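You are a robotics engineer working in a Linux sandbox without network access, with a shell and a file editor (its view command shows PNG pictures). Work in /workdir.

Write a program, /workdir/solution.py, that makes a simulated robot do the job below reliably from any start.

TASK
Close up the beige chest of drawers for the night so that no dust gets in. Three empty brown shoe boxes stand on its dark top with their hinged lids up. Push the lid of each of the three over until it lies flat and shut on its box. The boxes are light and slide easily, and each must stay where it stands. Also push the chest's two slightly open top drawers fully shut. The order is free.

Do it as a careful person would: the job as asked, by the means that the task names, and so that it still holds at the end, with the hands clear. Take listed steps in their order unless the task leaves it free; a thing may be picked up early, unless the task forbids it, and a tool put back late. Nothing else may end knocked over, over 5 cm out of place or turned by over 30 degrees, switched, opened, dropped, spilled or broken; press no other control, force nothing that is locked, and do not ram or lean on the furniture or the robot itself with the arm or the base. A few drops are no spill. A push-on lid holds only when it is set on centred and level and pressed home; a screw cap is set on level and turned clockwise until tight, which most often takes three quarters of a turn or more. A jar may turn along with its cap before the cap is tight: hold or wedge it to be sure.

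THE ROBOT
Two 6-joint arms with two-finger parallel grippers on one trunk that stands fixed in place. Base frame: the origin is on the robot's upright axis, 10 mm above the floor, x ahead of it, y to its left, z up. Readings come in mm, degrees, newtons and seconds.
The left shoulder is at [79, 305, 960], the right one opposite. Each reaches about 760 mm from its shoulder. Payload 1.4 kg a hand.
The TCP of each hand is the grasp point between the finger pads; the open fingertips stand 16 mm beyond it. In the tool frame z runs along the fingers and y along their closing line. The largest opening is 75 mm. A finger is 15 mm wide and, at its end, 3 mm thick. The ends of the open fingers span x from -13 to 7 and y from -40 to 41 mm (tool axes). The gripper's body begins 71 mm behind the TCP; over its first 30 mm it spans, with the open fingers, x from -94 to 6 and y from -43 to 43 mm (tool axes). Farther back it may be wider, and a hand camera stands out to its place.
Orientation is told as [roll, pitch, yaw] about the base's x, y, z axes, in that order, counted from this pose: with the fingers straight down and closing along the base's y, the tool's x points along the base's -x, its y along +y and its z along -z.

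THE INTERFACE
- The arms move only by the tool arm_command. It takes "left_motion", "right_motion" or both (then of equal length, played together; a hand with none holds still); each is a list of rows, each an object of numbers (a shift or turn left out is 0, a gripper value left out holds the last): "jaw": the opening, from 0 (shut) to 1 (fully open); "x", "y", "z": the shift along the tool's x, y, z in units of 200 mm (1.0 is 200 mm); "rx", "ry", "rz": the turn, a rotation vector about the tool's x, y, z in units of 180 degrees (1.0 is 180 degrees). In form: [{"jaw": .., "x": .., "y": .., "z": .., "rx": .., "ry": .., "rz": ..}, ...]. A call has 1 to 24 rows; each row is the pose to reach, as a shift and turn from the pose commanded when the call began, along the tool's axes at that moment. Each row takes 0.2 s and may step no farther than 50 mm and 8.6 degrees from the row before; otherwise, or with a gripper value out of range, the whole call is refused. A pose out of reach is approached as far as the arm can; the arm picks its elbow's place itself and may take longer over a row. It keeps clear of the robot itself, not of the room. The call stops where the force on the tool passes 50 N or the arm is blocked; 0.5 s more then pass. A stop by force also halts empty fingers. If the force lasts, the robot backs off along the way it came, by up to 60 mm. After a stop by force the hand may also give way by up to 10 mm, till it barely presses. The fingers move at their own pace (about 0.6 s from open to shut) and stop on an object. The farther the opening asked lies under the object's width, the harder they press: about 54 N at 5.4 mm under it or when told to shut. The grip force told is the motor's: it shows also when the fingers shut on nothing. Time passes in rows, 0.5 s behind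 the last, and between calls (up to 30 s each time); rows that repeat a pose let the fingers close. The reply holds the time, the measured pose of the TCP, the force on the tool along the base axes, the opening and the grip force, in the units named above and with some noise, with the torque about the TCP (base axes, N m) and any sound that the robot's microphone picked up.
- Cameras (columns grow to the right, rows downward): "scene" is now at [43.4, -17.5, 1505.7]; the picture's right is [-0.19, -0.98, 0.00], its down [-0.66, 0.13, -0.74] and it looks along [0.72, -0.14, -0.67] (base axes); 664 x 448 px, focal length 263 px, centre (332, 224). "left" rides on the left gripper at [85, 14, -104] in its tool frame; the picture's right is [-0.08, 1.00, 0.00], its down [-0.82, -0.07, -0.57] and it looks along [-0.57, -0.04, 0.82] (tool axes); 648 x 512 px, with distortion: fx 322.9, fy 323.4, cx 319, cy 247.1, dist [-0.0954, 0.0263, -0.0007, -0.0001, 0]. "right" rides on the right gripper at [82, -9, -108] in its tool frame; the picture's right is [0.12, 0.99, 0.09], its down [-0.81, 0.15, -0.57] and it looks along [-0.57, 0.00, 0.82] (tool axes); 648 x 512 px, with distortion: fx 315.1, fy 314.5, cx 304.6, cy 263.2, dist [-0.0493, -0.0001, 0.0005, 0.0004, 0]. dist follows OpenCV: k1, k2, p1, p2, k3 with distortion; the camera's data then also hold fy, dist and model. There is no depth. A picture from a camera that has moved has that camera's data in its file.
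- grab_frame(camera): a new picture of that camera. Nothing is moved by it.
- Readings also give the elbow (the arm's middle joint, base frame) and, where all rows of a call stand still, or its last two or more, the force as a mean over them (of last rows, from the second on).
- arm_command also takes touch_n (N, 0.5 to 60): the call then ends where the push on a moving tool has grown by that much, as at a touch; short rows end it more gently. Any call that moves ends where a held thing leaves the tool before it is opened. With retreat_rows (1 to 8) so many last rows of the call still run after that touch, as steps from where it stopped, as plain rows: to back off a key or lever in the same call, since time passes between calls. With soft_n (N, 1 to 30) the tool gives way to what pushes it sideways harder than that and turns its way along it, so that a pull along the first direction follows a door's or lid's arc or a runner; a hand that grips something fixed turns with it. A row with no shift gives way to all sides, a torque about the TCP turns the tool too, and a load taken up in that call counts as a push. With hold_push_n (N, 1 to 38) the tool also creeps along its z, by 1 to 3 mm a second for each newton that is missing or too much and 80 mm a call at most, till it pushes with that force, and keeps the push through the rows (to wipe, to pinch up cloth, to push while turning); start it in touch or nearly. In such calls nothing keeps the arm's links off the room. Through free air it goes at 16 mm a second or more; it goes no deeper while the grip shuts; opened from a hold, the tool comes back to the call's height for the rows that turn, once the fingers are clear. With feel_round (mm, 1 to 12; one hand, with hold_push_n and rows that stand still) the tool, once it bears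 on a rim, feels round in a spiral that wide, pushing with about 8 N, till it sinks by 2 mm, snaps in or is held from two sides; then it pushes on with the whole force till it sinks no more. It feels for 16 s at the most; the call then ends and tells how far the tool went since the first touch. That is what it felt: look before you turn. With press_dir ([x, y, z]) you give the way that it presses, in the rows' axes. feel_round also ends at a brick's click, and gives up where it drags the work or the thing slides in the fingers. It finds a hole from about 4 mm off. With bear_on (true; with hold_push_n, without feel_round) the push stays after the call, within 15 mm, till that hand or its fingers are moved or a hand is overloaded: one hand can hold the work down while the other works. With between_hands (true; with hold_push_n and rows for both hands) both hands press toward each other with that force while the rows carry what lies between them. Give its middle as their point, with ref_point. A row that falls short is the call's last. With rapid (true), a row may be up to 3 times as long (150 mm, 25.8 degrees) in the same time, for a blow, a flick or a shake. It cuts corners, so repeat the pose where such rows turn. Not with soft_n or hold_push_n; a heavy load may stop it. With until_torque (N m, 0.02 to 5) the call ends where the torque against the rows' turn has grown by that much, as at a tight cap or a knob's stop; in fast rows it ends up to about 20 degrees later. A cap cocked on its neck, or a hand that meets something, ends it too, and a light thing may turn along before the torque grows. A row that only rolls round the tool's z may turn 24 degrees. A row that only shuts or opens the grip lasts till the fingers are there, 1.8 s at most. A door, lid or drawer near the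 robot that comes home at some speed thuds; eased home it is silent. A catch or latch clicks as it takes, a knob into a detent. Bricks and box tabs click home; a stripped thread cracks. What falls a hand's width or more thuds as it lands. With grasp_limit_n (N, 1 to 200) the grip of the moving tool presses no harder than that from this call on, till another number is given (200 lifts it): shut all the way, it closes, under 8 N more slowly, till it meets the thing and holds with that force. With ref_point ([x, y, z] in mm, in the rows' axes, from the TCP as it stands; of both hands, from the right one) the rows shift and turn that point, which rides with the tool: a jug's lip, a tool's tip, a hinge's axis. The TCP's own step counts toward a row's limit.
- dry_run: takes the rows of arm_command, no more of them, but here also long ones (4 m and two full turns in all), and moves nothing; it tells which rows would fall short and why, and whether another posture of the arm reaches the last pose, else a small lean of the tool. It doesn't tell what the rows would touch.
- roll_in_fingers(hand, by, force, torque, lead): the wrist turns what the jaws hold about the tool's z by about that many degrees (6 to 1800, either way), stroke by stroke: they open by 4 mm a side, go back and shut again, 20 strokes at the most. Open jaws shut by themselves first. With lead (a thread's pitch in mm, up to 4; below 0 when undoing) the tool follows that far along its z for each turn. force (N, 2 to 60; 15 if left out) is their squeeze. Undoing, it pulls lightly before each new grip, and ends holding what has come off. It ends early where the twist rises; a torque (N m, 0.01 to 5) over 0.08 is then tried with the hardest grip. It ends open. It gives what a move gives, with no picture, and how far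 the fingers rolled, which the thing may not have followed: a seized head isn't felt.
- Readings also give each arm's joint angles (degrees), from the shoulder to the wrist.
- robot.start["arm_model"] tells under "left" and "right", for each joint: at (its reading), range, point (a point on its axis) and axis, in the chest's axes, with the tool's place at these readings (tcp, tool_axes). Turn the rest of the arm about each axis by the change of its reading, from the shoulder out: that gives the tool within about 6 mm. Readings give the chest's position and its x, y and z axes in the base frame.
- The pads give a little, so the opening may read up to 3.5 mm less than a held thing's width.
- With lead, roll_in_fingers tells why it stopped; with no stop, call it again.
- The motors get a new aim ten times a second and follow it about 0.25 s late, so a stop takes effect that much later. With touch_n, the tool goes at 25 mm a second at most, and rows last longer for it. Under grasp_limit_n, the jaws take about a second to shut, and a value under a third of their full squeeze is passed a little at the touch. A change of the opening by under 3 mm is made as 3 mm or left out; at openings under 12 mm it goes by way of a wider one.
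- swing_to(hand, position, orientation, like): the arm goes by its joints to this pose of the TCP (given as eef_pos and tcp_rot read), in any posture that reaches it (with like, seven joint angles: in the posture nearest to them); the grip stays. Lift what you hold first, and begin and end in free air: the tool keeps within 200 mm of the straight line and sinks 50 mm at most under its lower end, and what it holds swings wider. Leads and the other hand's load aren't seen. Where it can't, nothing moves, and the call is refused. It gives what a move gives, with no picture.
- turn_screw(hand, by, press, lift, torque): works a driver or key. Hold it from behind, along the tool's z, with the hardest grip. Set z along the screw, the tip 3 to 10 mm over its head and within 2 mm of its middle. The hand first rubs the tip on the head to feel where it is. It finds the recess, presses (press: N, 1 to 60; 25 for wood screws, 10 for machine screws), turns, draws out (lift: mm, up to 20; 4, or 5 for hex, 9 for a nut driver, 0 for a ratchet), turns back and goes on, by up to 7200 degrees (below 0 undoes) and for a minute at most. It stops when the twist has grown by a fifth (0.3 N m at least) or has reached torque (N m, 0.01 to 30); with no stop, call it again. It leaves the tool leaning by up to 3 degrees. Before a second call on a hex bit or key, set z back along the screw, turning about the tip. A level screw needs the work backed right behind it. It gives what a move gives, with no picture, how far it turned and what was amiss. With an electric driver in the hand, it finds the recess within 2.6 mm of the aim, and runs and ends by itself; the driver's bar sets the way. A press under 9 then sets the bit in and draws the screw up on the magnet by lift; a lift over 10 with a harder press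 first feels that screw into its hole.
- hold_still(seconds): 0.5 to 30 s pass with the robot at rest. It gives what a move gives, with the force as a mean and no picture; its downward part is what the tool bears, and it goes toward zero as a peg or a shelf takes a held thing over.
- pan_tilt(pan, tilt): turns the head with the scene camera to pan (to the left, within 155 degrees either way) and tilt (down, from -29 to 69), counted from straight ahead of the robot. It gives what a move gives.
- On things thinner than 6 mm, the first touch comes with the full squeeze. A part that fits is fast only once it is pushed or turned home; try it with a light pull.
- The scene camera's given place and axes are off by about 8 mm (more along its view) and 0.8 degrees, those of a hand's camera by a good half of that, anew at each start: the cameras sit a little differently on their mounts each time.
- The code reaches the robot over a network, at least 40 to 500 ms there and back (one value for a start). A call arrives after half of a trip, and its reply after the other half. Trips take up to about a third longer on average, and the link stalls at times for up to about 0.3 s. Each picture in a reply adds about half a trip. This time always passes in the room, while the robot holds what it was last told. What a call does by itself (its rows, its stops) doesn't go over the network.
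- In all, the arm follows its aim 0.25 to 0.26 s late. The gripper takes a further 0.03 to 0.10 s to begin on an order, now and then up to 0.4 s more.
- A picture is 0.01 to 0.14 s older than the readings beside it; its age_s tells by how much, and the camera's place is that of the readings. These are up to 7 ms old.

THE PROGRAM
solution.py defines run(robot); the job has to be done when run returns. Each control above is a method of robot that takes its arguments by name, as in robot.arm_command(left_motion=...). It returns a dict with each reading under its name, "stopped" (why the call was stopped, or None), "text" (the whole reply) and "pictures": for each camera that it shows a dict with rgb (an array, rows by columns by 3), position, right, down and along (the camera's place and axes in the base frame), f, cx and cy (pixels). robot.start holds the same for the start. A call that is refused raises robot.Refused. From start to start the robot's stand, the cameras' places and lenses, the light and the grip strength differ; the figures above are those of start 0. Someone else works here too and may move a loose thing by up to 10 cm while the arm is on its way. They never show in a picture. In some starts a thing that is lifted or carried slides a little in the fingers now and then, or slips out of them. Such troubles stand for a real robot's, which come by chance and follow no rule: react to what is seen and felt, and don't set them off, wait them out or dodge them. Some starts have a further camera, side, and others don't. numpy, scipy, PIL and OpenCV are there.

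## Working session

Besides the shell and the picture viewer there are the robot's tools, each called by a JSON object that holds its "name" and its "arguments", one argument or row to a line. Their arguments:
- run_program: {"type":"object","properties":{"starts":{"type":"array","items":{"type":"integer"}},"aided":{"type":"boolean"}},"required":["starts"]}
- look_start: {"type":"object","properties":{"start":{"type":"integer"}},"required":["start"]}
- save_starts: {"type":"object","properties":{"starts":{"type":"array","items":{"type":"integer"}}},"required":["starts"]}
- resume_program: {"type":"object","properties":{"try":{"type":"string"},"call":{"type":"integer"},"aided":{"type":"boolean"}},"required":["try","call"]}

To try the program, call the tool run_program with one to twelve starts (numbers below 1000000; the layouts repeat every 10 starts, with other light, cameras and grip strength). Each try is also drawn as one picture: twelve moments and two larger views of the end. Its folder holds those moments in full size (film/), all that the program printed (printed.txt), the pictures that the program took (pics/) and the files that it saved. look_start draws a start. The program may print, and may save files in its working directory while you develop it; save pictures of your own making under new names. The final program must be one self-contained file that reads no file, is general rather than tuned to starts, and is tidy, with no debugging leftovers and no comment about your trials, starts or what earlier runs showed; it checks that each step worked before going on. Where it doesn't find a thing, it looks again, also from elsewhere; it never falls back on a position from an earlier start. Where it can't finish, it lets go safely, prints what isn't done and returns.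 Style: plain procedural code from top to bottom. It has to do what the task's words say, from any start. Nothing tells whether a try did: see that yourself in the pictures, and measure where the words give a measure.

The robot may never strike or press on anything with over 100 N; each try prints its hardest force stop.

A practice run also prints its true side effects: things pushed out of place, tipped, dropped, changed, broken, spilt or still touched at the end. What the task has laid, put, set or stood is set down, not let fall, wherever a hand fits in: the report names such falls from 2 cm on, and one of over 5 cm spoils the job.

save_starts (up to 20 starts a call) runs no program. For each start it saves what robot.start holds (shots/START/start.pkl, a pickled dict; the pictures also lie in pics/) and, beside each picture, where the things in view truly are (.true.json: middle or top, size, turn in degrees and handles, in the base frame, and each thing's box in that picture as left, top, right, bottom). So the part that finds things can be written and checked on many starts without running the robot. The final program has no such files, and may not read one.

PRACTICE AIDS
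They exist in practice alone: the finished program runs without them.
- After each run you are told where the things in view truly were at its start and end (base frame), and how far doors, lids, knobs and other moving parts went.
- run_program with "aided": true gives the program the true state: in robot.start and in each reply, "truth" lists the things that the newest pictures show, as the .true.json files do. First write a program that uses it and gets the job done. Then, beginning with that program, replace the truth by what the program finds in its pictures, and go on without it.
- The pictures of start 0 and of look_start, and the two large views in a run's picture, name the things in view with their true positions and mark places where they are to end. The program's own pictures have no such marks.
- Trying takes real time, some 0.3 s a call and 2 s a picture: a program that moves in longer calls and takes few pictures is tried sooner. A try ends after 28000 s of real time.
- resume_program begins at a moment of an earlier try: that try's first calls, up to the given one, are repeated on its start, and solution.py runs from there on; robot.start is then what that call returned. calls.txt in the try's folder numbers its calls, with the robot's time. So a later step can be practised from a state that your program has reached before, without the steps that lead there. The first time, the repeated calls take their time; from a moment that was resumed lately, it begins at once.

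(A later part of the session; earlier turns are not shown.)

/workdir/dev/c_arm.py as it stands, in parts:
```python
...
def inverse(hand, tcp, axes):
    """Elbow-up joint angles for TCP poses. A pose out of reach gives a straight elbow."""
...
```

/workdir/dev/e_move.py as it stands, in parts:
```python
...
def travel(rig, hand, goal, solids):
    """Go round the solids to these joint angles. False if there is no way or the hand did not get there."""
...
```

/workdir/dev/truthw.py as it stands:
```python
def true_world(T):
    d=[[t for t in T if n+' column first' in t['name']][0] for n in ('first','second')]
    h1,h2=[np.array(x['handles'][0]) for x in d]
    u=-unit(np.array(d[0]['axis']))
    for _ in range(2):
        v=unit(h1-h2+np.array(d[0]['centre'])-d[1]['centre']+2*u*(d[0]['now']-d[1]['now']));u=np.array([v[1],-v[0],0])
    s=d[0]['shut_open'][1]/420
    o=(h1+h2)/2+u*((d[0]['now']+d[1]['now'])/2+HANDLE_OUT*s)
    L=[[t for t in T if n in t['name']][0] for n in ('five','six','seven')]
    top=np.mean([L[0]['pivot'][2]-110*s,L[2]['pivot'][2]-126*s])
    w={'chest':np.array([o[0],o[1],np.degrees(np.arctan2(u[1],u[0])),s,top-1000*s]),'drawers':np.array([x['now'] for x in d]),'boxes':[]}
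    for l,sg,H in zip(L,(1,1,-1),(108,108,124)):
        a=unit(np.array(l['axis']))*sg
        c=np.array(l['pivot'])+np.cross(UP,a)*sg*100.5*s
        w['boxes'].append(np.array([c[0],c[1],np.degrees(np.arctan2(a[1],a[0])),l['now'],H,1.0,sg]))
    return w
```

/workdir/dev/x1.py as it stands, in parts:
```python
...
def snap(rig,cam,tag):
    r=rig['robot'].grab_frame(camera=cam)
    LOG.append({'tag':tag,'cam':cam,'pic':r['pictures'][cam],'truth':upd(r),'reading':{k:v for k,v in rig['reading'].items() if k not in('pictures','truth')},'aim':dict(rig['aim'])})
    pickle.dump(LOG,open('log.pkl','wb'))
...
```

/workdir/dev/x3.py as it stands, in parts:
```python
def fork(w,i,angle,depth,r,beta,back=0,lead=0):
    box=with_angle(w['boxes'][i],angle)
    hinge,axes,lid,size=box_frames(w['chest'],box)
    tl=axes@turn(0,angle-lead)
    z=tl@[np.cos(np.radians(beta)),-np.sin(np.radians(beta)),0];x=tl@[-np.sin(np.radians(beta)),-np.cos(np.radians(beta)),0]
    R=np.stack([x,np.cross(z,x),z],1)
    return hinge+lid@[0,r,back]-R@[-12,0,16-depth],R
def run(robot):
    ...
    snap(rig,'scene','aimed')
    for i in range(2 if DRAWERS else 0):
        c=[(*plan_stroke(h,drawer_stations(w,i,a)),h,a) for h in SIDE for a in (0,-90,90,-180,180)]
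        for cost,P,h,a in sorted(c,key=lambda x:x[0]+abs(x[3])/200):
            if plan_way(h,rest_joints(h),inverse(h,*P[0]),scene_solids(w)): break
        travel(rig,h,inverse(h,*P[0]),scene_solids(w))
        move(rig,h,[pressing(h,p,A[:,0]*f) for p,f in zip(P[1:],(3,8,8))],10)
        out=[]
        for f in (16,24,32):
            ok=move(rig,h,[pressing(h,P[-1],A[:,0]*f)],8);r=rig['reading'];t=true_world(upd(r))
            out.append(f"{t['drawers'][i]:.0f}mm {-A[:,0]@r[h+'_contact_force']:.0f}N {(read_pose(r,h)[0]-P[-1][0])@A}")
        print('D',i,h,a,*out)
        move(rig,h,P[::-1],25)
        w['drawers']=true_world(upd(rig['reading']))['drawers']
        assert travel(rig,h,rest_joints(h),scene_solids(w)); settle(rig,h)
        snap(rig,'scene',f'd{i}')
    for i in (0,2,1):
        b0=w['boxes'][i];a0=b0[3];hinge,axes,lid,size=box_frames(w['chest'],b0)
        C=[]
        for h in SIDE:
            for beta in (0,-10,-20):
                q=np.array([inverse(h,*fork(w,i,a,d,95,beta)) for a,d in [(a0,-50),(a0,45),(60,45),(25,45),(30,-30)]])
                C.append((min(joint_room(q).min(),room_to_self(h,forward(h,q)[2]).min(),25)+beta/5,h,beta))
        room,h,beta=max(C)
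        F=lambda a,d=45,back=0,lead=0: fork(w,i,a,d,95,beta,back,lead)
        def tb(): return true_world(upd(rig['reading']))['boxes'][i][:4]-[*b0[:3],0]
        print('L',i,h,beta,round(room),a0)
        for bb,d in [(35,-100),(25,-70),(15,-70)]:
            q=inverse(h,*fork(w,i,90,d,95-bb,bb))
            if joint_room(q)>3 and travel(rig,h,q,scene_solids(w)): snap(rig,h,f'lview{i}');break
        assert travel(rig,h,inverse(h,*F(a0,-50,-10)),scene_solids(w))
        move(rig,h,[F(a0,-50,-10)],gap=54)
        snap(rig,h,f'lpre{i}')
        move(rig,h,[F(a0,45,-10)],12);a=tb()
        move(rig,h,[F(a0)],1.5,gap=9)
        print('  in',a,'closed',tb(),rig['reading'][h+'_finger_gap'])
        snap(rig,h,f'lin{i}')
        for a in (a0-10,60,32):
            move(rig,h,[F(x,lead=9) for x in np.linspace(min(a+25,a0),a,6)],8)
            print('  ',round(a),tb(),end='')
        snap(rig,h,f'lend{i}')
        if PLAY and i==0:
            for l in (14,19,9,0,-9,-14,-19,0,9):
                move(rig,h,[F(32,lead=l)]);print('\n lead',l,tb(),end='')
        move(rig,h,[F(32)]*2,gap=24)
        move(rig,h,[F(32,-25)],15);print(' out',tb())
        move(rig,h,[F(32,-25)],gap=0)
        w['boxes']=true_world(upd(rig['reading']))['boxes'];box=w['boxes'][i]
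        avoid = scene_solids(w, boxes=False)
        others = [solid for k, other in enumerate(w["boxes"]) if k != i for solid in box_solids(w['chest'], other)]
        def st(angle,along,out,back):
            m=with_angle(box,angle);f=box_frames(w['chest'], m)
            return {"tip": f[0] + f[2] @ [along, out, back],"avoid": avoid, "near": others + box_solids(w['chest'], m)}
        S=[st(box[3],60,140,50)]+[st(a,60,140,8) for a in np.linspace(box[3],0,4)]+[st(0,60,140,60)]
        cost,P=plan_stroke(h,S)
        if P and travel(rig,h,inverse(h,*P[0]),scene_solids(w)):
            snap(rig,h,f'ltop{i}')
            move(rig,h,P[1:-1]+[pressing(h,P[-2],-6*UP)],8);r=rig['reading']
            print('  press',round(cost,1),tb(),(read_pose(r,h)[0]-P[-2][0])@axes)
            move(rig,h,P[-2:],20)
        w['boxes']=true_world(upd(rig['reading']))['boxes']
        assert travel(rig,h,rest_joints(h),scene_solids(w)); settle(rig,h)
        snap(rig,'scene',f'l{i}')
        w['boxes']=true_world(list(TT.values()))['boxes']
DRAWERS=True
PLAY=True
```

View /workdir/v/a.png

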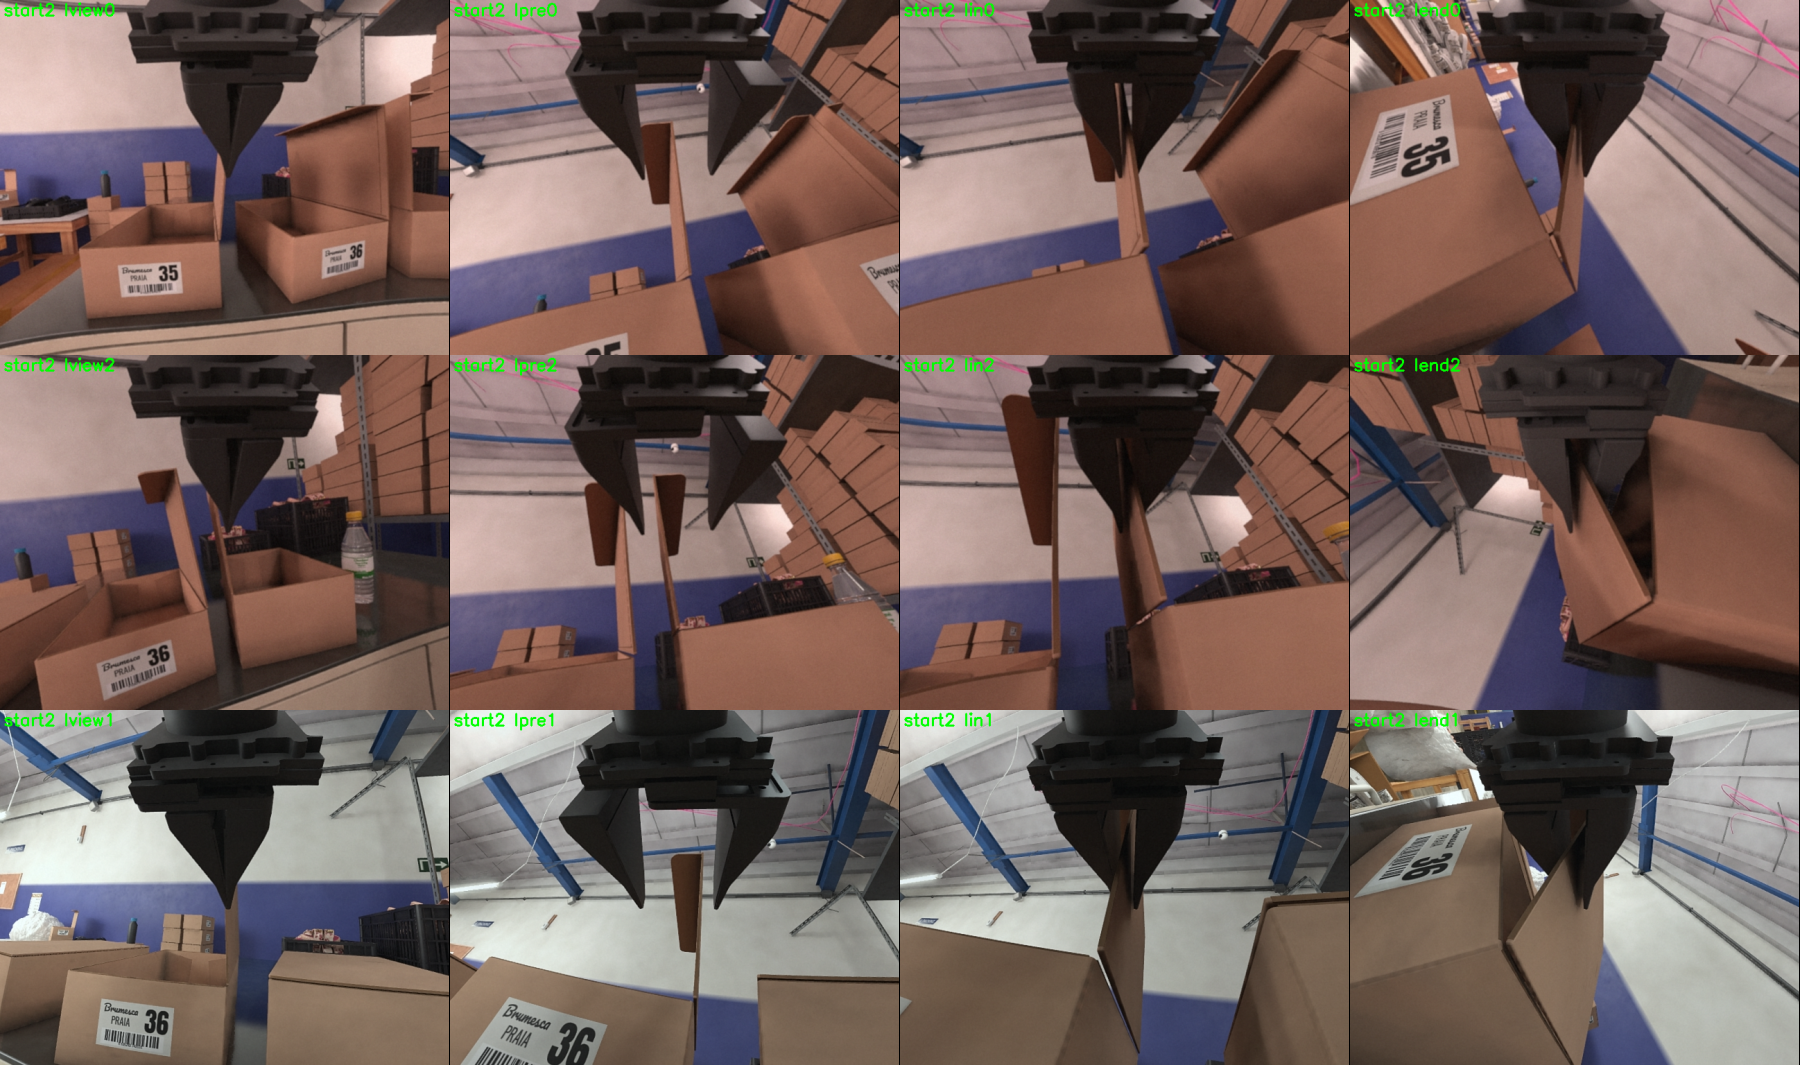

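```bash
cd /workdir; python3 - <<'E'
s=open('dev/x3.py').read()
s=s.replace("return hinge+lid@[0,r,back]-R@[-12,0,16-depth],R","return hinge+lid@[depth-45,r,back]-R@[-12,0,16-45],R")
s=s.replace("d,95,beta","d,115,beta").replace("F(32","F(36").replace("(a0-10,60,32)","(a0-10,60,36)").replace("F(36,-25)","F(36,-50)").replace("(30,-30)","(36,-50)")
a=s.index("        for bb,d in");b=s.index("        assert travel(rig,h,inverse(h,*F(a0,-50")
s=s[:a]+s[b:]
s=s.replace("        snap(rig,h,f'lin{i}')\n","").replace("        snap(rig,h,f'lend{i}')\n","").replace("            snap(rig,h,f'ltop{i}')\n","")
s=s.replace("print(' out',tb())","print(' out',tb());snap(rig,h,f'lout{i}')\n        if i==2: snap(rig,'scene',f'lmid{i}')")
s=s.replace("for f in (16,24,32)","for f in (16,24)").replace("PLAY=True","PLAY=False")
s=s.replace("np.linspace(min(a+25,a0),a,6)","np.linspace({60:a0-10,36:60}.get(a,a0),a,6)")
open('dev/x3.py','w').write(s)
E
cd dev; cat a_geom.py b_model.py c_arm.py d_plan.py e_move.py truthw.py x1.py x3.py > ../solution.py
```

```text
(no output)
```

{"name": "run_program", "arguments": {
  "starts": [0,11,13,4,15,6,7,9],
  "aided": true
}}

```text
start 0: the program ran to its end; ended at 190 s after 85 calls; force stops 0; side effects: none; picture: runs/010_start0/film.png
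truly, at the start (base frame, mm): size thirty-five praia box lid middle [591.0, 78.0, 1219.0], turned to 85.2 degrees (shut 0.0, open 165.0); size thirty-seven praia box lid middle [546.0, -271.0, 1235.0], turned to 93.0 degrees (shut 0.0, open 165.0); size thirty-six praia box lid middle [575.0, -218.0, 1219.0], turned to 90.1 degrees (shut 0.0, open 165.0); insole chest second column first drawer middle [547.0, -360.0, 820.0], slid to 60.0 (shut 0.0, open 420.0); insole chest first column first drawer middle [605.0, 125.0, 820.0], slid to 60.0 (shut 0.0, open 420.0); soda crystals tub middle [447.0, -615.0, 1053.0], turned -8.0 degrees; lid middle [447.0, -615.0, 1114.0], turned -8.0 degrees; shoe box middle [541.0, -374.0, 1052.0], turned -3.0 degrees; insole middle [512.0, -476.0, 765.0], turned 176.0 degrees; shoe box middle [614.0, 161.0, 1044.0], turned 165.0 degrees; insole middle [526.0, -357.0, 765.0], turned 174.0 degrees; insole middle [598.0, 246.0, 765.0], turned 174.0 degrees
truly, at the end (base frame, mm): size thirty-five praia box lid middle [617.0, 177.0, 1096.0], turned to -0.0 degrees (shut 0.0, open 165.0); size thirty-seven praia box lid middle [539.0, -395.0, 1112.0], turned to -0.0 degrees (shut 0.0, open 165.0); size thirty-six praia box lid middle [571.0, -119.0, 1096.0], turned to -0.0 degrees (shut 0.0, open 165.0); insole chest second column first drawer middle [607.0, -367.0, 820.0], slid to -0.0 (shut 0.0, open 420.0); insole chest first column first drawer middle [658.0, 119.0, 820.0], slid to 6.7 (shut 0.0, open 420.0); soda crystals tub middle [447.0, -615.0, 1053.0], turned -8.0 degrees; lid middle [447.0, -615.0, 1114.0], turned -8.0 degrees
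truly, parts that move: size thirty-five praia box lid turns from 0 (shut) to 165 (open) degrees: 85.2 at the start, -0 to 85.2 on the way, -0 at the end; size thirty-seven praia box lid turns from 0 (shut) to 165 (open) degrees: 93 at the start, -0 to 93 on the way, -0 at the end; size thirty-six praia box lid turns from 0 (shut) to 165 (open) degrees: 90.1 at the start, -0 to 90.1 on the way, -0 at the end; insole chest second column first drawer slides from 0 (shut) to 420 (open) mm: 60 at the start, -0 to 60 on the way, -0 at the end; insole chest first column first drawer slides from 0 (shut) to 420 (open) mm: 60 at the start, 6.7 to 60 on the way, 6.7 at the end; insole chest first column second drawer slides from 0 (shut) to 420 (open) mm: 0 at the start, 0 to 0 on the way, 0 at the end; insole chest third column first drawer slides from 0 (shut) to 420 (open) mm: 0 at the start, 0 to 0 on the way, 0 at the end; insole chest second column second drawer slides from 0 (shut) to 420 (open) mm: 0 at the start, 0 to 0 on the way, 0 at the end
D 0 left -90 13mm 24N [-8.   1.7  2.7] 7mm 25N [-1.8  2.3  2.9]
D 1 right -180 -0mm 31N [-13.    0.4   2. ] -0mm 37N [-12.1   0.9   2.4]
L 0 left 0 25 85.2
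  in [ 0.   0.   0.  85.2] closed [ 0.   0.   0.  85.2] 8.8
   75 [-0.9  0.2  0.6 78.3]   60 [-0.9  0.2  0.6 63.7]   36 [-1.9 -1.6 -1.3 40.4] out [-1.9 -1.6 -1.3 40.4]
  press 0.0 [-1.9 -1.6 -1.3 -0. ] [ 1.7 -2.8 -1.9]
L 2 right 0 12 93.0
  in [ 0.  0.  0. 93.] closed [ 1.  -2.   0.6 92.8] 8.8
   83 [ 0.  -4.   0.  85.7]   60 [ 0.  -4.1  1.1 61.7]   36 [-2.  -3.1  3.4 37. ] out [-2.  -2.1  3.4 36.7]
  press 0.0 [-2.  -2.1  3.4 -0. ] [ 5.3  1.8 15.1]
L 1 right 0 21 90.1
  in [ 0.   0.   0.  90.1] closed [ 0.   0.   0.  90.1] 9.4
   80 [ -3.  -22.2  -3.4  73.8]   60 [ -6.9 -16.6  -5.8  58.6]   36 [ -6.9 -16.6  -5.8  34.6] out [ -6.9 -16.6  -5.8  34.4]
  press 0.0 [ -6.9 -16.6  -5.8  -0. ] [ 7.   2.5 13.7]

start 11: the program ran to its end; ended at 195 s after 89 calls; force stops 0; side effects: open box was pushed out of place; picture: runs/010_start11/film.png
truly, at the start (base frame, mm): size thirty-five praia box lid middle [610.0, 347.0, 1176.0], turned to 97.0 degrees (shut 0.0, open 165.0); size thirty-seven praia box lid middle [581.0, 21.0, 1192.0], turned to 87.6 degrees (shut 0.0, open 165.0); size thirty-six praia box lid middle [569.0, 92.0, 1177.0], turned to 96.0 degrees (shut 0.0, open 165.0); insole chest second column first drawer middle [557.0, -43.0, 796.0], slid to 57.3 (shut 0.0, open 401.0); insole chest first column first drawer middle [612.0, 419.0, 796.0], slid to 57.3 (shut 0.0, open 401.0); shoe box middle [591.0, 195.0, 1010.0], turned 168.0 degrees; shoe box middle [620.0, 453.0, 1010.0], turned 174.0 degrees; soda crystals tub middle [583.0, -324.0, 1018.0], turned 29.0 degrees; lid middle [583.0, -324.0, 1077.0], turned 29.0 degrees; insole middle [578.0, 308.0, 743.0], turned 172.0 degrees; insole chest third column first drawer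 middle [558.0, -513.0, 796.0], slid to 0.0 (shut 0.0, open 401.0); insole middle [592.0, 422.0, 743.0], turned 172.0 degrees; insole middle [550.0, 73.0, 743.0], turned 174.0 degrees; shoe box middle [564.0, -65.0, 1017.0], turned -11.0 degrees
truly, at the end (base frame, mm): size thirty-five praia box lid middle [637.0, 537.0, 1117.0], turned to 29.9 degrees (shut 0.0, open 165.0); size thirty-seven praia box lid middle [561.0, -78.0, 1075.0], turned to -0.0 degrees (shut 0.0, open 165.0); size thirty-six praia box lid middle [596.0, 199.0, 1060.0], turned to -0.0 degrees (shut 0.0, open 165.0); insole chest second column first drawer middle [598.0, -48.0, 796.0], slid to 15.6 (shut 0.0, open 401.0); insole chest first column first drawer middle [668.0, 413.0, 796.0], slid to 1.3 (shut 0.0, open 401.0); shoe last middle [-346.0, 482.0, 1022.0], turned -97.0 degrees; shoe last middle [-346.0, 484.0, 1112.0], turned 83.0 degrees; shoe last middle [-346.0, 482.0, 1201.0], turned -97.0 degrees
truly, parts that move: size thirty-five praia box lid turns from 0 (shut) to 165 (open) degrees: 97 at the start, 29.9 to 97 on the way, 29.9 at the end; size thirty-seven praia box lid turns from 0 (shut) to 165 (open) degrees: 87.6 at the start, -0 to 87.6 on the way, -0 at the end; size thirty-six praia box lid turns from 0 (shut) to 165 (open) degrees: 96 at the start, -0 to 96 on the way, -0 at the end; insole chest second column first drawer slides from 0 (shut) to 401 (open) mm: 57.3 at the start, 15.6 to 57.3 on the way, 15.6 at the end; insole chest first column first drawer slides from 0 (shut) to 401 (open) mm: 57.3 at the start, 1.3 to 57.3 on the way, 1.3 at the end; insole chest third column first drawer slides from 0 (shut) to 401 (open) mm: 0 at the start, 0 to 0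 on the way, 0 at the end; insole chest first column second drawer slides from 0 (shut) to 401 (open) mm: 0 at the start, 0 to 0 on the way, 0 at the end; insole chest second column second drawer slides from 0 (shut) to 401 (open) mm: 0 at the start, 0 to 0 on the way, 0 at the end
D 0 left 0 8mm 18N [-2.8  0.3  1.4] 2mm 20N [4.1 0.2 1.8]
D 1 left 0 24mm 24N [-12.4  -1.8   5.6] 16mm 26N [-4.1 -0.9  5.7]
L 0 left 0 25 97.0
  in [ 0.  0.  0. 97.] closed [ 1.   1.9 -0.6 96.9] 9.1
   87 [  0.8 -24.1  -4.7  82.8]   60 [ -5.3 -16.9  -4.   58.3]   36 [ -6.2 -15.6  -2.9  36.8] out [ -6.2 -18.6  -2.9  36.7]
  press 0.0 [ 13.2  78.3 -29.1  29.9] [-0.3 -2.1  1.8]
L 2 left 0 25 87.6
  in [ 0.   0.   0.  87.6] closed [ 0.9 -3.2  0.6 87.3] 10.1
   78 [ 2.  17.6  1.2 71. ]   60 [ 1.7  6.9  4.1 63.1]   36 [-0.3  4.8  4.6 42.3] out [-1.4  4.7  5.2 41.6]
  press 0.0 [-1.4  4.7  5.2 -0. ] [-1.8 -1.3 -2. ]
L 1 left 0 25 96.0
  in [ 0.  0.  0. 96.] closed [ 0.   1.   0.  95.7] 8.6
   86 [  2. -10.   0.  83.]   60 [  2.7 -13.1  -2.9  58.4]   36 [  0.9 -11.7  -1.8  36.4] out [ -0.1 -13.7  -1.8  36.4]
  press 0.0 [ -0.1 -13.7  -1.8  -0. ] [ 0.6 -0.1 -3.3]

start 13: the program ran to its end; ended at 216 s after 86 calls; force stops 0; side effects: none; picture: runs/010_start13/film.png
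truly, at the start (base frame, mm): size thirty-five praia box lid middle [538.0, 368.0, 1185.0], turned to 108.0 degrees (shut 0.0, open 165.0); size thirty-seven praia box lid middle [541.0, 65.0, 1205.0], turned to 93.0 degrees (shut 0.0, open 165.0); size thirty-six praia box lid middle [534.0, 136.0, 1190.0], turned to 89.9 degrees (shut 0.0, open 165.0); insole chest second column first drawer middle [520.0, -5.0, 804.0], slid to 58.0 (shut 0.0, open 406.0); insole chest first column first drawer middle [548.0, 466.0, 804.0], slid to 58.0 (shut 0.0, open 406.0); shoe box middle [544.0, 498.0, 1021.0], turned 177.0 degrees; insole chest third column first drawer middle [550.0, -479.0, 804.0], slid to 0.0 (shut 0.0, open 406.0)
truly, at the end (base frame, mm): size thirty-five praia box lid middle [546.0, 514.0, 1071.0], turned to -0.0 degrees (shut 0.0, open 165.0); size thirty-seven praia box lid middle [525.0, -47.0, 1087.0], turned to -0.0 degrees (shut 0.0, open 165.0); size thirty-six praia box lid middle [532.0, 230.0, 1071.0], turned to -0.0 degrees (shut 0.0, open 165.0); insole chest second column first drawer middle [578.0, -9.0, 804.0], slid to -0.0 (shut 0.0, open 406.0); insole chest first column first drawer middle [606.0, 462.0, 804.0], slid to -0.0 (shut 0.0, open 406.0)
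truly, parts that move: size thirty-five praia box lid turns from 0 (shut) to 165 (open) degrees: 108 at the start, -0 to 108 on the way, -0 at the end; size thirty-seven praia box lid turns from 0 (shut) to 165 (open) degrees: 93 at the start, -0 to 93 on the way, -0 at the end; size thirty-six praia box lid turns from 0 (shut) to 165 (open) degrees: 89.9 at the start, -0 to 89.9 on the way, -0 at the end; insole chest second column first drawer slides from 0 (shut) to 406 (open) mm: 58 at the start, -0 to 58 on the way, -0 at the end; insole chest first column first drawer slides from 0 (shut) to 406 (open) mm: 58 at the start, -0 to 58 on the way, -0 at the end; insole chest third column first drawer slides from 0 (shut) to 406 (open) mm: 0 at the start, 0 to 0 on the way, 0 at the end; insole chest first column second drawer slides from 0 (shut) to 406 (open) mm: 0 at the start, 0 to 0 on the way, 0 at the end; insole chest second column second drawer slides from 0 (shut) to 406 (open) mm: 0 at the start, 0 to 0 on the way, 0 at the end
D 0 left 0 -0mm 12N [ 2.1 -0.1  1.8] -0mm 19N [2.5 0.  1.7]
D 1 left 0 -0mm 14N [3.7 2.2 7.5] -0mm 21N [4.8 2.9 7.7]
L 0 left 0 14 108.0
  in [  0.   0.   0. 108.] closed [  1.    1.9  -0.6 107.6] 8.3
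   98 [ 1.   0.9 -0.6 99.3]   60 [-0.   0.9 -0.6 61.2]   36 [ 2.  -2.1 -0.6 36.7] out [ 1.  -2.1 -0.6 36.6]
  press 0.0 [ 1.  -2.1 -0.6 -0. ] [-0.   0.3  1.1]
L 2 left 0 23 93.0
  in [ 0.  0.  0. 93.] closed [-0.  -4.1  0.6 92.5] 8.3
   83 [-0.  -1.1  0.6 83.3]   60 [-0.1 -0.3  1.1 60.6]   36 [ 1.9  3.6  1.7 37.3] out [ 1.9  3.6  1.7 37.3]
  press 0.0 [ 1.9  3.6  1.7 -0. ] [2.1 0.9 1.6]
L 1 left -20 11 89.9
  in [ 0.   0.   0.  89.9] closed [-1.   0.   0.  89.6] 9.4
   80 [ -1.1 -22.   -1.1  71.5]   60 [ -3.1 -18.1  -2.3  58.5]   36 [ -2.1 -18.1  -2.9  36.2] out [ -2.1 -18.1  -2.9  36.1]
  press 0.0 [ -2.1 -18.1  -2.9  -0. ] [ 1.1 -1.1 -0.1]

start 4: the program ran to its end; ended at 208 s after 89 calls; force stops 0; side effects: none; picture: runs/010_start4/film.png
truly, at the start (base frame, mm): size thirty-five praia box lid middle [649.0, 381.0, 1177.0], turned to 90.7 degrees (shut 0.0, open 165.0); size thirty-seven praia box lid middle [622.0, 41.0, 1193.0], turned to 93.0 degrees (shut 0.0, open 165.0); size thirty-six praia box lid middle [636.0, 121.0, 1177.0], turned to 89.3 degrees (shut 0.0, open 165.0); insole chest second column first drawer middle [604.0, -28.0, 794.0], slid to 57.6 (shut 0.0, open 403.0); insole chest first column first drawer middle [650.0, 438.0, 794.0], slid to 57.6 (shut 0.0, open 403.0); insole middle [572.0, -141.0, 741.0], turned 177.0 degrees; insole middle [618.0, 325.0, 741.0], turned 173.0 degrees; shoe box middle [632.0, 213.0, 1009.0], turned -178.0 degrees; insole chest third column first drawer middle [616.0, -500.0, 794.0], slid to 0.0 (shut 0.0, open 403.0); insole middle [629.0, 440.0, 741.0], turned 173.0 degrees; insole middle [595.0, 88.0, 741.0], turned 175.0 degrees; kitchen roll middle [637.0, -393.0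, 1068.0], turned -72.0 degrees; shoe box middle [602.0, -56.0, 1017.0], turned -12.0 degrees; shoe box middle [655.0, 475.0, 1009.0], turned 176.0 degrees; insole middle [583.0, -26.0, 741.0], turned 175.0 degrees
truly, at the end (base frame, mm): size thirty-five praia box lid middle [655.0, 486.0, 1059.0], turned to -0.0 degrees (shut 0.0, open 165.0); size thirty-seven praia box lid middle [600.0, -75.0, 1075.0], turned to -0.0 degrees (shut 0.0, open 165.0); size thirty-six praia box lid middle [638.0, 203.0, 1059.0], turned to -0.0 degrees (shut 0.0, open 165.0); insole chest second column first drawer middle [655.0, -33.0, 794.0], slid to 6.4 (shut 0.0, open 403.0); insole chest first column first drawer middle [699.0, 434.0, 794.0], slid to 8.5 (shut 0.0, open 403.0); shoe last middle [-315.0, 481.0, 1021.0], turned -96.0 degrees; shoe last middle [-315.0, 483.0, 1112.0], turned 84.0 degrees
truly, parts that move: size thirty-five praia box lid turns from 0 (shut) to 165 (open) degrees: 90.7 at the start, -0 to 90.7 on the way, -0 at the end; size thirty-seven praia box lid turns from 0 (shut) to 165 (open) degrees: 93 at the start, -0 to 93 on the way, -0 at the end; size thirty-six praia box lid turns from 0 (shut) to 165 (open) degrees: 89.3 at the start, -0 to 89.3 on the way, -0 at the end; insole chest second column first drawer slides from 0 (shut) to 403 (open) mm: 57.6 at the start, 6.4 to 57.6 on the way, 6.4 at the end; insole chest first column first drawer slides from 0 (shut) to 403 (open) mm: 57.6 at the start, 8.5 to 57.6 on the way, 8.5 at the end; insole chest third column first drawer slides from 0 (shut) to 403 (open) mm: 0 at the start, 0 to 0 on the way, 0 at the end; insole chest first column second drawer slides from 0 (shut) to 403 (open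) mm: 0 at the start, 0 to 0 on the way, 0 at the end; insole chest second column second drawer slides from 0 (shut) to 403 (open) mm: 0 at the start, 0 to 0 on the way, 0 at the end
D 0 left 0 17mm 22N [-8.6  0.3  3.6] 8mm 21N [-0.1  0.1  3.4]
D 1 left 0 18mm 21N [-9.9 -3.8  1.6] 6mm 22N [ 1.2 -2.9  1.7]
L 0 left 0 25 90.7
  in [ 0.   0.   0.  90.7] closed [ 0.   0.   0.  89.5] 8.8
   81 [-2.  -3.   0.  80.5]   60 [-2.  -3.1 -0.6 60.1]   36 [-2.  -7.1 -0.6 36.8] out [-2.  -8.1 -0.6 36.6]
  press 0.0 [-2.  -8.1 -0.6 -0. ] [-1.8 -1.5 -3.9]
L 2 left 0 25 93.0
  in [ 0.  0.  0. 93.] closed [ 0.9 -4.2  0.6 92.3] 8.7
   83 [-1.1 -4.2  0.6 86. ]   60 [-0.1 -3.4  1.1 62.9]   36 [ 0.9 -1.2  0.6 38.1] out [ 0.9 -1.2  0.6 38.1]
  press 0.0 [ 0.9 -1.2  0.6 -0. ] [ 1.3 -1.8 -0. ]
L 1 left 0 25 89.3
  in [ 0.   0.   0.  89.3] closed [ 0.   0.   0.  88.8] 9.9
   79 [  5.8 -28.9  -2.9  72.9]   60 [  4.8 -27.9  -3.4  55.7]   36 [  4.8 -26.9  -3.4  34.5] out [  4.8 -26.9  -3.4  34.5]
  press 0.0 [  4.8 -26.9  -3.4  -0. ] [ 1.3 -1.8 -2.5]

start 15: the program ran to its end; ended at 227 s after 88 calls; force stops 0; side effects: none; picture: runs/010_start15/film.png
truly, at the start (base frame, mm): size thirty-five praia box lid middle [577.0, 367.0, 1151.0], turned to 97.0 degrees (shut 0.0, open 165.0); size thirty-seven praia box lid middle [556.0, 67.0, 1165.0], turned to 100.4 degrees (shut 0.0, open 165.0); size thirty-six praia box lid middle [570.0, 135.0, 1151.0], turned to 85.6 degrees (shut 0.0, open 165.0); insole chest second column first drawer middle [557.0, -22.0, 778.0], slid to 56.1 (shut 0.0, open 392.0); insole chest first column first drawer middle [582.0, 433.0, 778.0], slid to 56.1 (shut 0.0, open 392.0); shoe box middle [582.0, 470.0, 988.0], turned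 177.0 degrees; shoe box middle [576.0, 216.0, 988.0], turned 176.0 degrees; insole chest third column first drawer middle [587.0, -480.0, 778.0], slid to 0.0 (shut 0.0, open 392.0); lid middle [655.0, -334.0, 1053.0], turned 71.0 degrees; insole middle [562.0, 434.0, 727.0], turned 175.0 degrees
truly, at the end (base frame, mm): size thirty-five praia box lid middle [582.0, 453.0, 1036.0], turned to -0.0 degrees (shut 0.0, open 165.0); size thirty-seven praia box lid middle [560.0, -62.0, 1051.0], turned to -0.0 degrees (shut 0.0, open 165.0); size thirty-six praia box lid middle [576.0, 218.0, 1036.0], turned to -0.0 degrees (shut 0.0, open 165.0); insole chest second column first drawer middle [613.0, -25.0, 778.0], slid to -0.0 (shut 0.0, open 392.0); insole chest first column first drawer middle [638.0, 430.0, 778.0], slid to -0.0 (shut 0.0, open 392.0); shoe last middle [-358.0, 435.0, 1000.0], turned -93.0 degrees; shoe last middle [-357.0, 437.0, 1087.0], turned 87.0 degrees; shoe last middle [-358.0, 435.0, 1175.0], turned -93.0 degrees
truly, parts that move: size thirty-five praia box lid turns from 0 (shut) to 165 (open) degrees: 97 at the start, -0 to 97 on the way, -0 at the end; size thirty-seven praia box lid turns from 0 (shut) to 165 (open) degrees: 100.4 at the start, -0 to 100.4 on the way, -0 at the end; size thirty-six praia box lid turns from 0 (shut) to 165 (open) degrees: 85.6 at the start, -0 to 85.6 on the way, -0 at the end; insole chest second column first drawer slides from 0 (shut) to 392 (open) mm: 56.1 at the start, -0 to 56.1 on the way, -0 at the end; insole chest first column first drawer slides from 0 (shut) to 392 (open) mm: 56.1 at the start, -0 to 56.1 on the way, -0 at the end; insole chest third column first drawer slides from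 0 (shut) to 392 (open) mm: 0 at the start, 0 to 0 on the way, 0 at the end; insole chest first column second drawer slides from 0 (shut) to 392 (open) mm: 0 at the start, 0 to 0 on the way, 0 at the end; insole chest second column second drawer slides from 0 (shut) to 392 (open) mm: 0 at the start, 0 to 0 on the way, 0 at the end
D 0 left 90 2mm 7N [ 7.6 -0.9  1.2] -0mm 14N [10.3 -1.2  0.5]
D 1 left 90 7mm 10N [ 5.3 -2.1  4. ] -0mm 9N [11.8 -1.6  6.3]
L 0 left 0 24 97.0
  in [ 0.  0.  0. 97.] closed [ 0.   2.   0.  96.6] 9.3
   87 [ -1.1 -25.1  -0.6  78.6]   60 [  2.5 -13.8  -4.6  62. ]   36 [ -3.5 -34.8  -4.6  35.4] out [ -3.5 -34.8  -4.6  35.4]
  press 0.0 [ -3.5 -34.8  -4.6  -0. ] [-4.  -2.6 -7.8]
L 2 left -10 20 100.4
  in [  0.    0.    0.  100.4] closed [  0.9  -3.    0.6 100.1] 8.7
   90 [ 3.8 -8.8  1.7 98.8]   60 [ 0.7 -4.8  2.3 70.4]   36 [-0.1 -0.9  1.1 43.1] out [-1.1 -0.9  1.1 42.6]
  press 0.0 [-1.1 -0.9  1.1 -0. ] [ -2.6  -4.7 -10.2]
L 1 left 0 20 85.6
  in [ 0.   0.   0.  85.6] closed [ 0.   0.   0.  85.3] 8.6
   76 [ 1.  -5.   0.  75.6]   60 [ 0.9 -9.1 -0.6 60.8]   36 [ -2.1 -16.2  -1.8  37.2] out [ -2.1 -16.2  -1.8  37.2]
  press 0.0 [ -2.1 -16.2  -1.8  -0. ] [ -3.5  -0.3 -10. ]

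start 6: the program ran to its end; ended at 189 s after 86 calls; force stops 0; side effects: none; picture: runs/010_start6/film.png
truly, at the start (base frame, mm): size thirty-five praia box lid middle [548.0, 464.0, 1143.0], turned to 87.1 degrees (shut 0.0, open 165.0); size thirty-seven praia box lid middle [552.0, 93.0, 1156.0], turned to 79.9 degrees (shut 0.0, open 165.0); size thirty-six praia box lid middle [553.0, 193.0, 1143.0], turned to 85.5 degrees (shut 0.0, open 165.0); insole chest second column first drawer middle [559.0, 55.0, 775.0], slid to 55.4 (shut 0.0, open 388.0); insole chest first column first drawer middle [544.0, 506.0, 775.0], slid to 55.4 (shut 0.0, open 388.0); shoe box middle [542.0, 548.0, 982.0], turned -176.0 degrees; insole chest third column first drawer middle [629.0, -393.0, 775.0], slid to 0.0 (shut 0.0, open 388.0); insole middle [542.0, -56.0, 724.0], turned -175.0 degrees; shoe box middle [551.0, 274.0, 982.0], turned -178.0 degrees; shoe box middle [561.0, 23.0, 989.0], turned 8.0 degrees; insole middle [524.0, 505.0, 724.0], turned -179.0 degrees; insole middle [528.0, 394.0, 724.0], turned -179.0 degrees; insole middle [521.0, 616.0, 724.0], turned -177.0 degrees; insole middle [539.0, 55.0, 724.0], turned -177.0 degrees
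truly, at the end (base frame, mm): size thirty-five praia box lid middle [541.0, 567.0, 1030.0], turned to -0.0 degrees (shut 0.0, open 165.0); size thirty-seven praia box lid middle [567.0, -13.0, 1045.0], turned to -0.0 degrees (shut 0.0, open 165.0); size thirty-six praia box lid middle [551.0, 293.0, 1030.0], turned to -0.0 degrees (shut 0.0, open 165.0); insole chest second column first drawer middle [614.0, 57.0, 775.0], slid to -0.0 (shut 0.0, open 388.0); insole chest first column first drawer middle [599.0, 507.0, 775.0], slid to -0.0 (shut 0.0, open 388.0)
truly, parts that move: size thirty-five praia box lid turns from 0 (shut) to 165 (open) degrees: 87.1 at the start, -0 to 87.1 on the way, -0 at the end; size thirty-seven praia box lid turns from 0 (shut) to 165 (open) degrees: 79.9 at the start, -0 to 82.1 on the way, -0 at the end; size thirty-six praia box lid turns from 0 (shut) to 165 (open) degrees: 85.5 at the start, -0 to 85.5 on the way, -0 at the end; insole chest second column first drawer slides from 0 (shut) to 388 (open) mm: 55.4 at the start, -0 to 55.4 on the way, -0 at the end; insole chest first column first drawer slides from 0 (shut) to 388 (open) mm: 55.4 at the start, 0 to 55.4 on the way, -0 at the end; insole chest third column first drawer slides from 0 (shut) to 388 (open) mm: 0 at the start, 0 to 0 on the way, 0 at the end; insole chest first column second drawer slides from 0 (shut) to 388 (open) mm: 0 at the start, 0 to 0 on the way, 0 at the end; insole chest second column second drawer slides from 0 (shut) to 388 (open) mm: 0 at the start, 0 to 0 on the way, 0 at the end
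D 0 left 90 -0mm 13N [ 3.5 -4.5  3.7] -0mm 20N [ 4.6 -5.2  3.6]
D 1 left 0 -0mm 19N [-1.7  5.9  2.2] -0mm 25N [-0.9  6.7  2.4]
L 0 left 0 25 87.1
  in [ 0.   0.   0.  87.1] closed [ 0.9  2.1 -0.6 86.6] 9.4
   77 [-0.1  2.1 -0.6 79.9]   60 [-0.1  2.1 -0.6 62. ]   36 [ 0.8  3.1 -1.1 39. ] out [ 0.8  3.1 -1.1 39. ]
  press 0.0 [ 0.8  3.1 -1.1 -0. ] [ 0.2 -0.4  3.4]
L 2 right 0 25 79.9
  in [ 0.   0.   0.  79.9] closed [  2.  -13.    0.   82.1] 10.0
   70 [  2.  -13.    0.   75.1]   60 [  2.  -13.    0.   61.6]   36 [  2.1 -19.1  -0.6  30.3] out [  2. -19.   0.  28.]
  press 0.0 [  2. -19.   0.  -0.] [ 5.8 -4.2 20.6]
L 1 left 0 12 85.5
  in [ 0.   0.   0.  85.5] closed [ 0.9  1.  -0.6 85.1] 8.1
   76 [ 0.9  2.  -0.6 78.9]   60 [ 0.9  2.  -0.6 62.7]   36 [ 0.9  2.  -0.6 39.4] out [ 0.9  2.  -0.6 39.3]
  press 0.0 [ 1.9  2.  -1.1 -0. ] [ 2.2 -0.8  2.9]

start 7: the program ran to its end; ended at 217 s after 89 calls; force stops 0; side effects: none; picture: runs/010_start7/film.png
truly, at the start (base frame, mm): size thirty-five praia box lid middle [594.0, -130.0, 1263.0], turned to 91.8 degrees (shut 0.0, open 165.0); size thirty-seven praia box lid middle [583.0, -514.0, 1277.0], turned to 80.1 degrees (shut 0.0, open 165.0); size thirty-six praia box lid middle [600.0, -424.0, 1263.0], turned to 91.1 degrees (shut 0.0, open 165.0); insole chest second column first drawer middle [579.0, -568.0, 854.0], slid to 61.5 (shut 0.0, open 431.0); insole chest first column first drawer middle [593.0, -68.0, 854.0], slid to 61.5 (shut 0.0, open 431.0); shoe box middle [576.0, -592.0, 1091.0], turned -5.0 degrees; shoe box middle [594.0, -323.0, 1083.0], turned -176.0 degrees; insole middle [560.0, -445.0, 797.0], turned 179.0 degrees; insole middle [557.0, -568.0, 797.0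], turned 179.0 degrees; insole middle [574.0, 55.0, 797.0], turned 180.0 degrees; shoe box middle [601.0, -27.0, 1083.0], turned 176.0 degrees
truly, at the end (base frame, mm): size thirty-five praia box lid middle [602.0, -6.0, 1137.0], turned to -0.0 degrees (shut 0.0, open 165.0); size thirty-seven praia box lid middle [575.0, -606.0, 1153.0], turned to -0.0 degrees (shut 0.0, open 165.0); size thirty-six praia box lid middle [593.0, -303.0, 1137.0], turned to -0.0 degrees (shut 0.0, open 165.0); insole chest second column first drawer middle [641.0, -570.0, 854.0], slid to -0.0 (shut 0.0, open 431.0); insole chest first column first drawer middle [654.0, -70.0, 854.0], slid to 0.0 (shut 0.0, open 431.0)
truly, parts that move: size thirty-five praia box lid turns from 0 (shut) to 165 (open) degrees: 91.8 at the start, -0 to 91.8 on the way, -0 at the end; size thirty-seven praia box lid turns from 0 (shut) to 165 (open) degrees: 80.1 at the start, -0 to 80.1 on the way, -0 at the end; size thirty-six praia box lid turns from 0 (shut) to 165 (open) degrees: 91.1 at the start, -0 to 91.1 on the way, -0 at the end; insole chest second column first drawer slides from 0 (shut) to 431 (open) mm: 61.5 at the start, -0 to 61.5 on the way, -0 at the end; insole chest first column first drawer slides from 0 (shut) to 431 (open) mm: 61.5 at the start, -0 to 61.5 on the way, 0 at the end; insole chest first column second drawer slides from 0 (shut) to 431 (open) mm: 0 at the start, 0 to 0 on the way, 0 at the end; insole chest second column second drawer slides from 0 (shut) to 431 (open) mm: 0 at the start, 0 to 0 on the way, 0 at the end
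D 0 left 0 -0mm 14N [5.4 5.9 2.4] -0mm 20N [6.4 6.4 2. ]
D 1 right 0 -0mm 19N [-2.1  0.1  2.5] -0mm 25N [-1.   0.7  2.6]
L 0 right -10 23 91.8
  in [ 0.   0.   0.  91.8] closed [ 0.   1.   0.  89.2] 8.4
   82 [-1.   1.9 -0.6 82.6]   60 [-1.   1.9 -0.6 60. ]   36 [-1.   1.9 -0.6 36.1] out [-1.   1.9 -0.6 34.5]
  press 0.1 [-1.   1.9 -0.6 -0. ] [2.7 1.9 9. ]
L 2 right 0 25 80.1
  in [ 0.   0.   0.  80.1] closed [ 0.   0.   0.  76.7] 8.4
   70 [-2.   4.   0.  65.7]   60 [-1.   3.   0.  57.4]   36 [-1.   1.   0.  33.8] out [ 0.   5.   0.  33.6]
  press 0.1 [ 0.  5.  0. -0.] [3.5 0.2 8.6]
L 1 right 0 20 91.1
  in [ 0.   0.   0.  91.1] closed [ 0.   1.   0.  90.7] 8.4
   81 [ 0.   0.   0.  82.6]   60 [ 0.   1.   0.  60.6]   36 [ 0.   1.   0.  35.1] out [ 0.  1.  0. 35.]
  press 0.0 [ 0.  1.  0. -0.] [ 2.9 -0.5  7.3]

start 9: the program ran to its end; ended at 230 s after 87 calls; force stops 0; side effects: none; picture: runs/010_start9/film.png
truly, at the start (base frame, mm): size thirty-five praia box lid middle [574.0, 206.0, 1171.0], turned to 89.9 degrees (shut 0.0, open 165.0); size thirty-seven praia box lid middle [572.0, -143.0, 1186.0], turned to 93.0 degrees (shut 0.0, open 165.0); size thirty-six praia box lid middle [584.0, -89.0, 1169.0], turned to 101.8 degrees (shut 0.0, open 165.0); insole chest second column first drawer middle [579.0, -206.0, 789.0], slid to 57.4 (shut 0.0, open 402.0); insole chest first column first drawer middle [575.0, 260.0, 789.0], slid to 57.4 (shut 0.0, open 402.0); insole middle [559.0, -322.0, 736.0], turned -177.0 degrees; shoe box middle [578.0, -241.0, 1011.0], turned 4.0 degrees; insole middle [558.0, -207.0, 736.0], turned -179.0 degrees; shoe box middle [573.0, 299.0, 1003.0], turned -180.0 degrees; insole middle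 [557.0, -92.0, 736.0], turned -178.0 degrees; insole middle [553.0, 375.0, 736.0], turned -178.0 degrees
truly, at the end (base frame, mm): size thirty-five praia box lid middle [572.0, 307.0, 1053.0], turned to -0.0 degrees (shut 0.0, open 165.0); size thirty-seven praia box lid middle [580.0, -247.0, 1068.0], turned to -0.0 degrees (shut 0.0, open 165.0); size thirty-six praia box lid middle [582.0, 44.0, 1053.0], turned to -0.0 degrees (shut 0.0, open 165.0); insole chest second column first drawer middle [636.0, -206.0, 789.0], slid to -0.0 (shut 0.0, open 402.0); insole chest first column first drawer middle [628.0, 261.0, 789.0], slid to 4.5 (shut 0.0, open 402.0)
truly, parts that move: size thirty-five praia box lid turns from 0 (shut) to 165 (open) degrees: 89.9 at the start, -0 to 89.9 on the way, -0 at the end; size thirty-seven praia box lid turns from 0 (shut) to 165 (open) degrees: 93 at the start, -0 to 93 on the way, -0 at the end; size thirty-six praia box lid turns from 0 (shut) to 165 (open) degrees: 101.8 at the start, -0 to 101.8 on the way, -0 at the end; insole chest second column first drawer slides from 0 (shut) to 402 (open) mm: 57.4 at the start, -0 to 57.4 on the way, -0 at the end; insole chest first column first drawer slides from 0 (shut) to 402 (open) mm: 57.4 at the start, 4.5 to 57.4 on the way, 4.5 at the end; insole chest first column second drawer slides from 0 (shut) to 402 (open) mm: 0 at the start, 0 to 0 on the way, 0 at the end; insole chest second column second drawer slides from 0 (shut) to 402 (open) mm: 0 at the start, 0 to 0 on the way, 0 at the end
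D 0 left 180 11mm 15N [-0.5  3.9 -1.6] 4mm 15N [ 5.9  4.2 -1.9]
D 1 right 90 -0mm 26N [-9.8  0.4  2.8] -0mm 32N [-9.2  0.1  3.5]
L 0 left 0 17 89.9
  in [ 0.   0.   0.  89.9] closed [ 0.   0.   0.  89.4] 8.6
   80 [ 0.  -2.   0.6 80.8]   60 [ 1.  -3.   0.  61.3]   36 [-0.1 -9.  -1.1 38.5] out [ -1.1 -10.   -1.1  38.3]
  press 0.0 [ -1.1 -10.   -1.1  -0. ] [-2.2 -0.8 -9.8]
L 2 right 0 19 93.0
  in [ 0.  0.  0. 93.] closed [ 0.  -1.   0.  92.4] 9.9
   83 [-0.  15.1  0.6 77.6]   60 [-0.1 13.2  1.1 52.9]   36 [-1.1 12.2  1.1 30.4] out [-1.1 12.2  1.1 29.5]
  press 0.0 [-1.1 12.2  1.1 -0. ] [ 6.7 -0.6 12.8]
L 1 right -10 23 101.8
  in [  0.    0.    0.  101.8] closed [  1.    1.   -0.6 101.8] 8.2
   92 [ 0.9 -2.  -1.1 93.1]   60 [-0.1 -2.  -1.1 59.2]   36 [-0.1 -1.  -1.1 32. ] out [-0.1 -1.  -1.1 31.2]
  press 0.0 [-0.1 -1.  -1.1 -0. ] [ 4.6  0.1 16.7]
```

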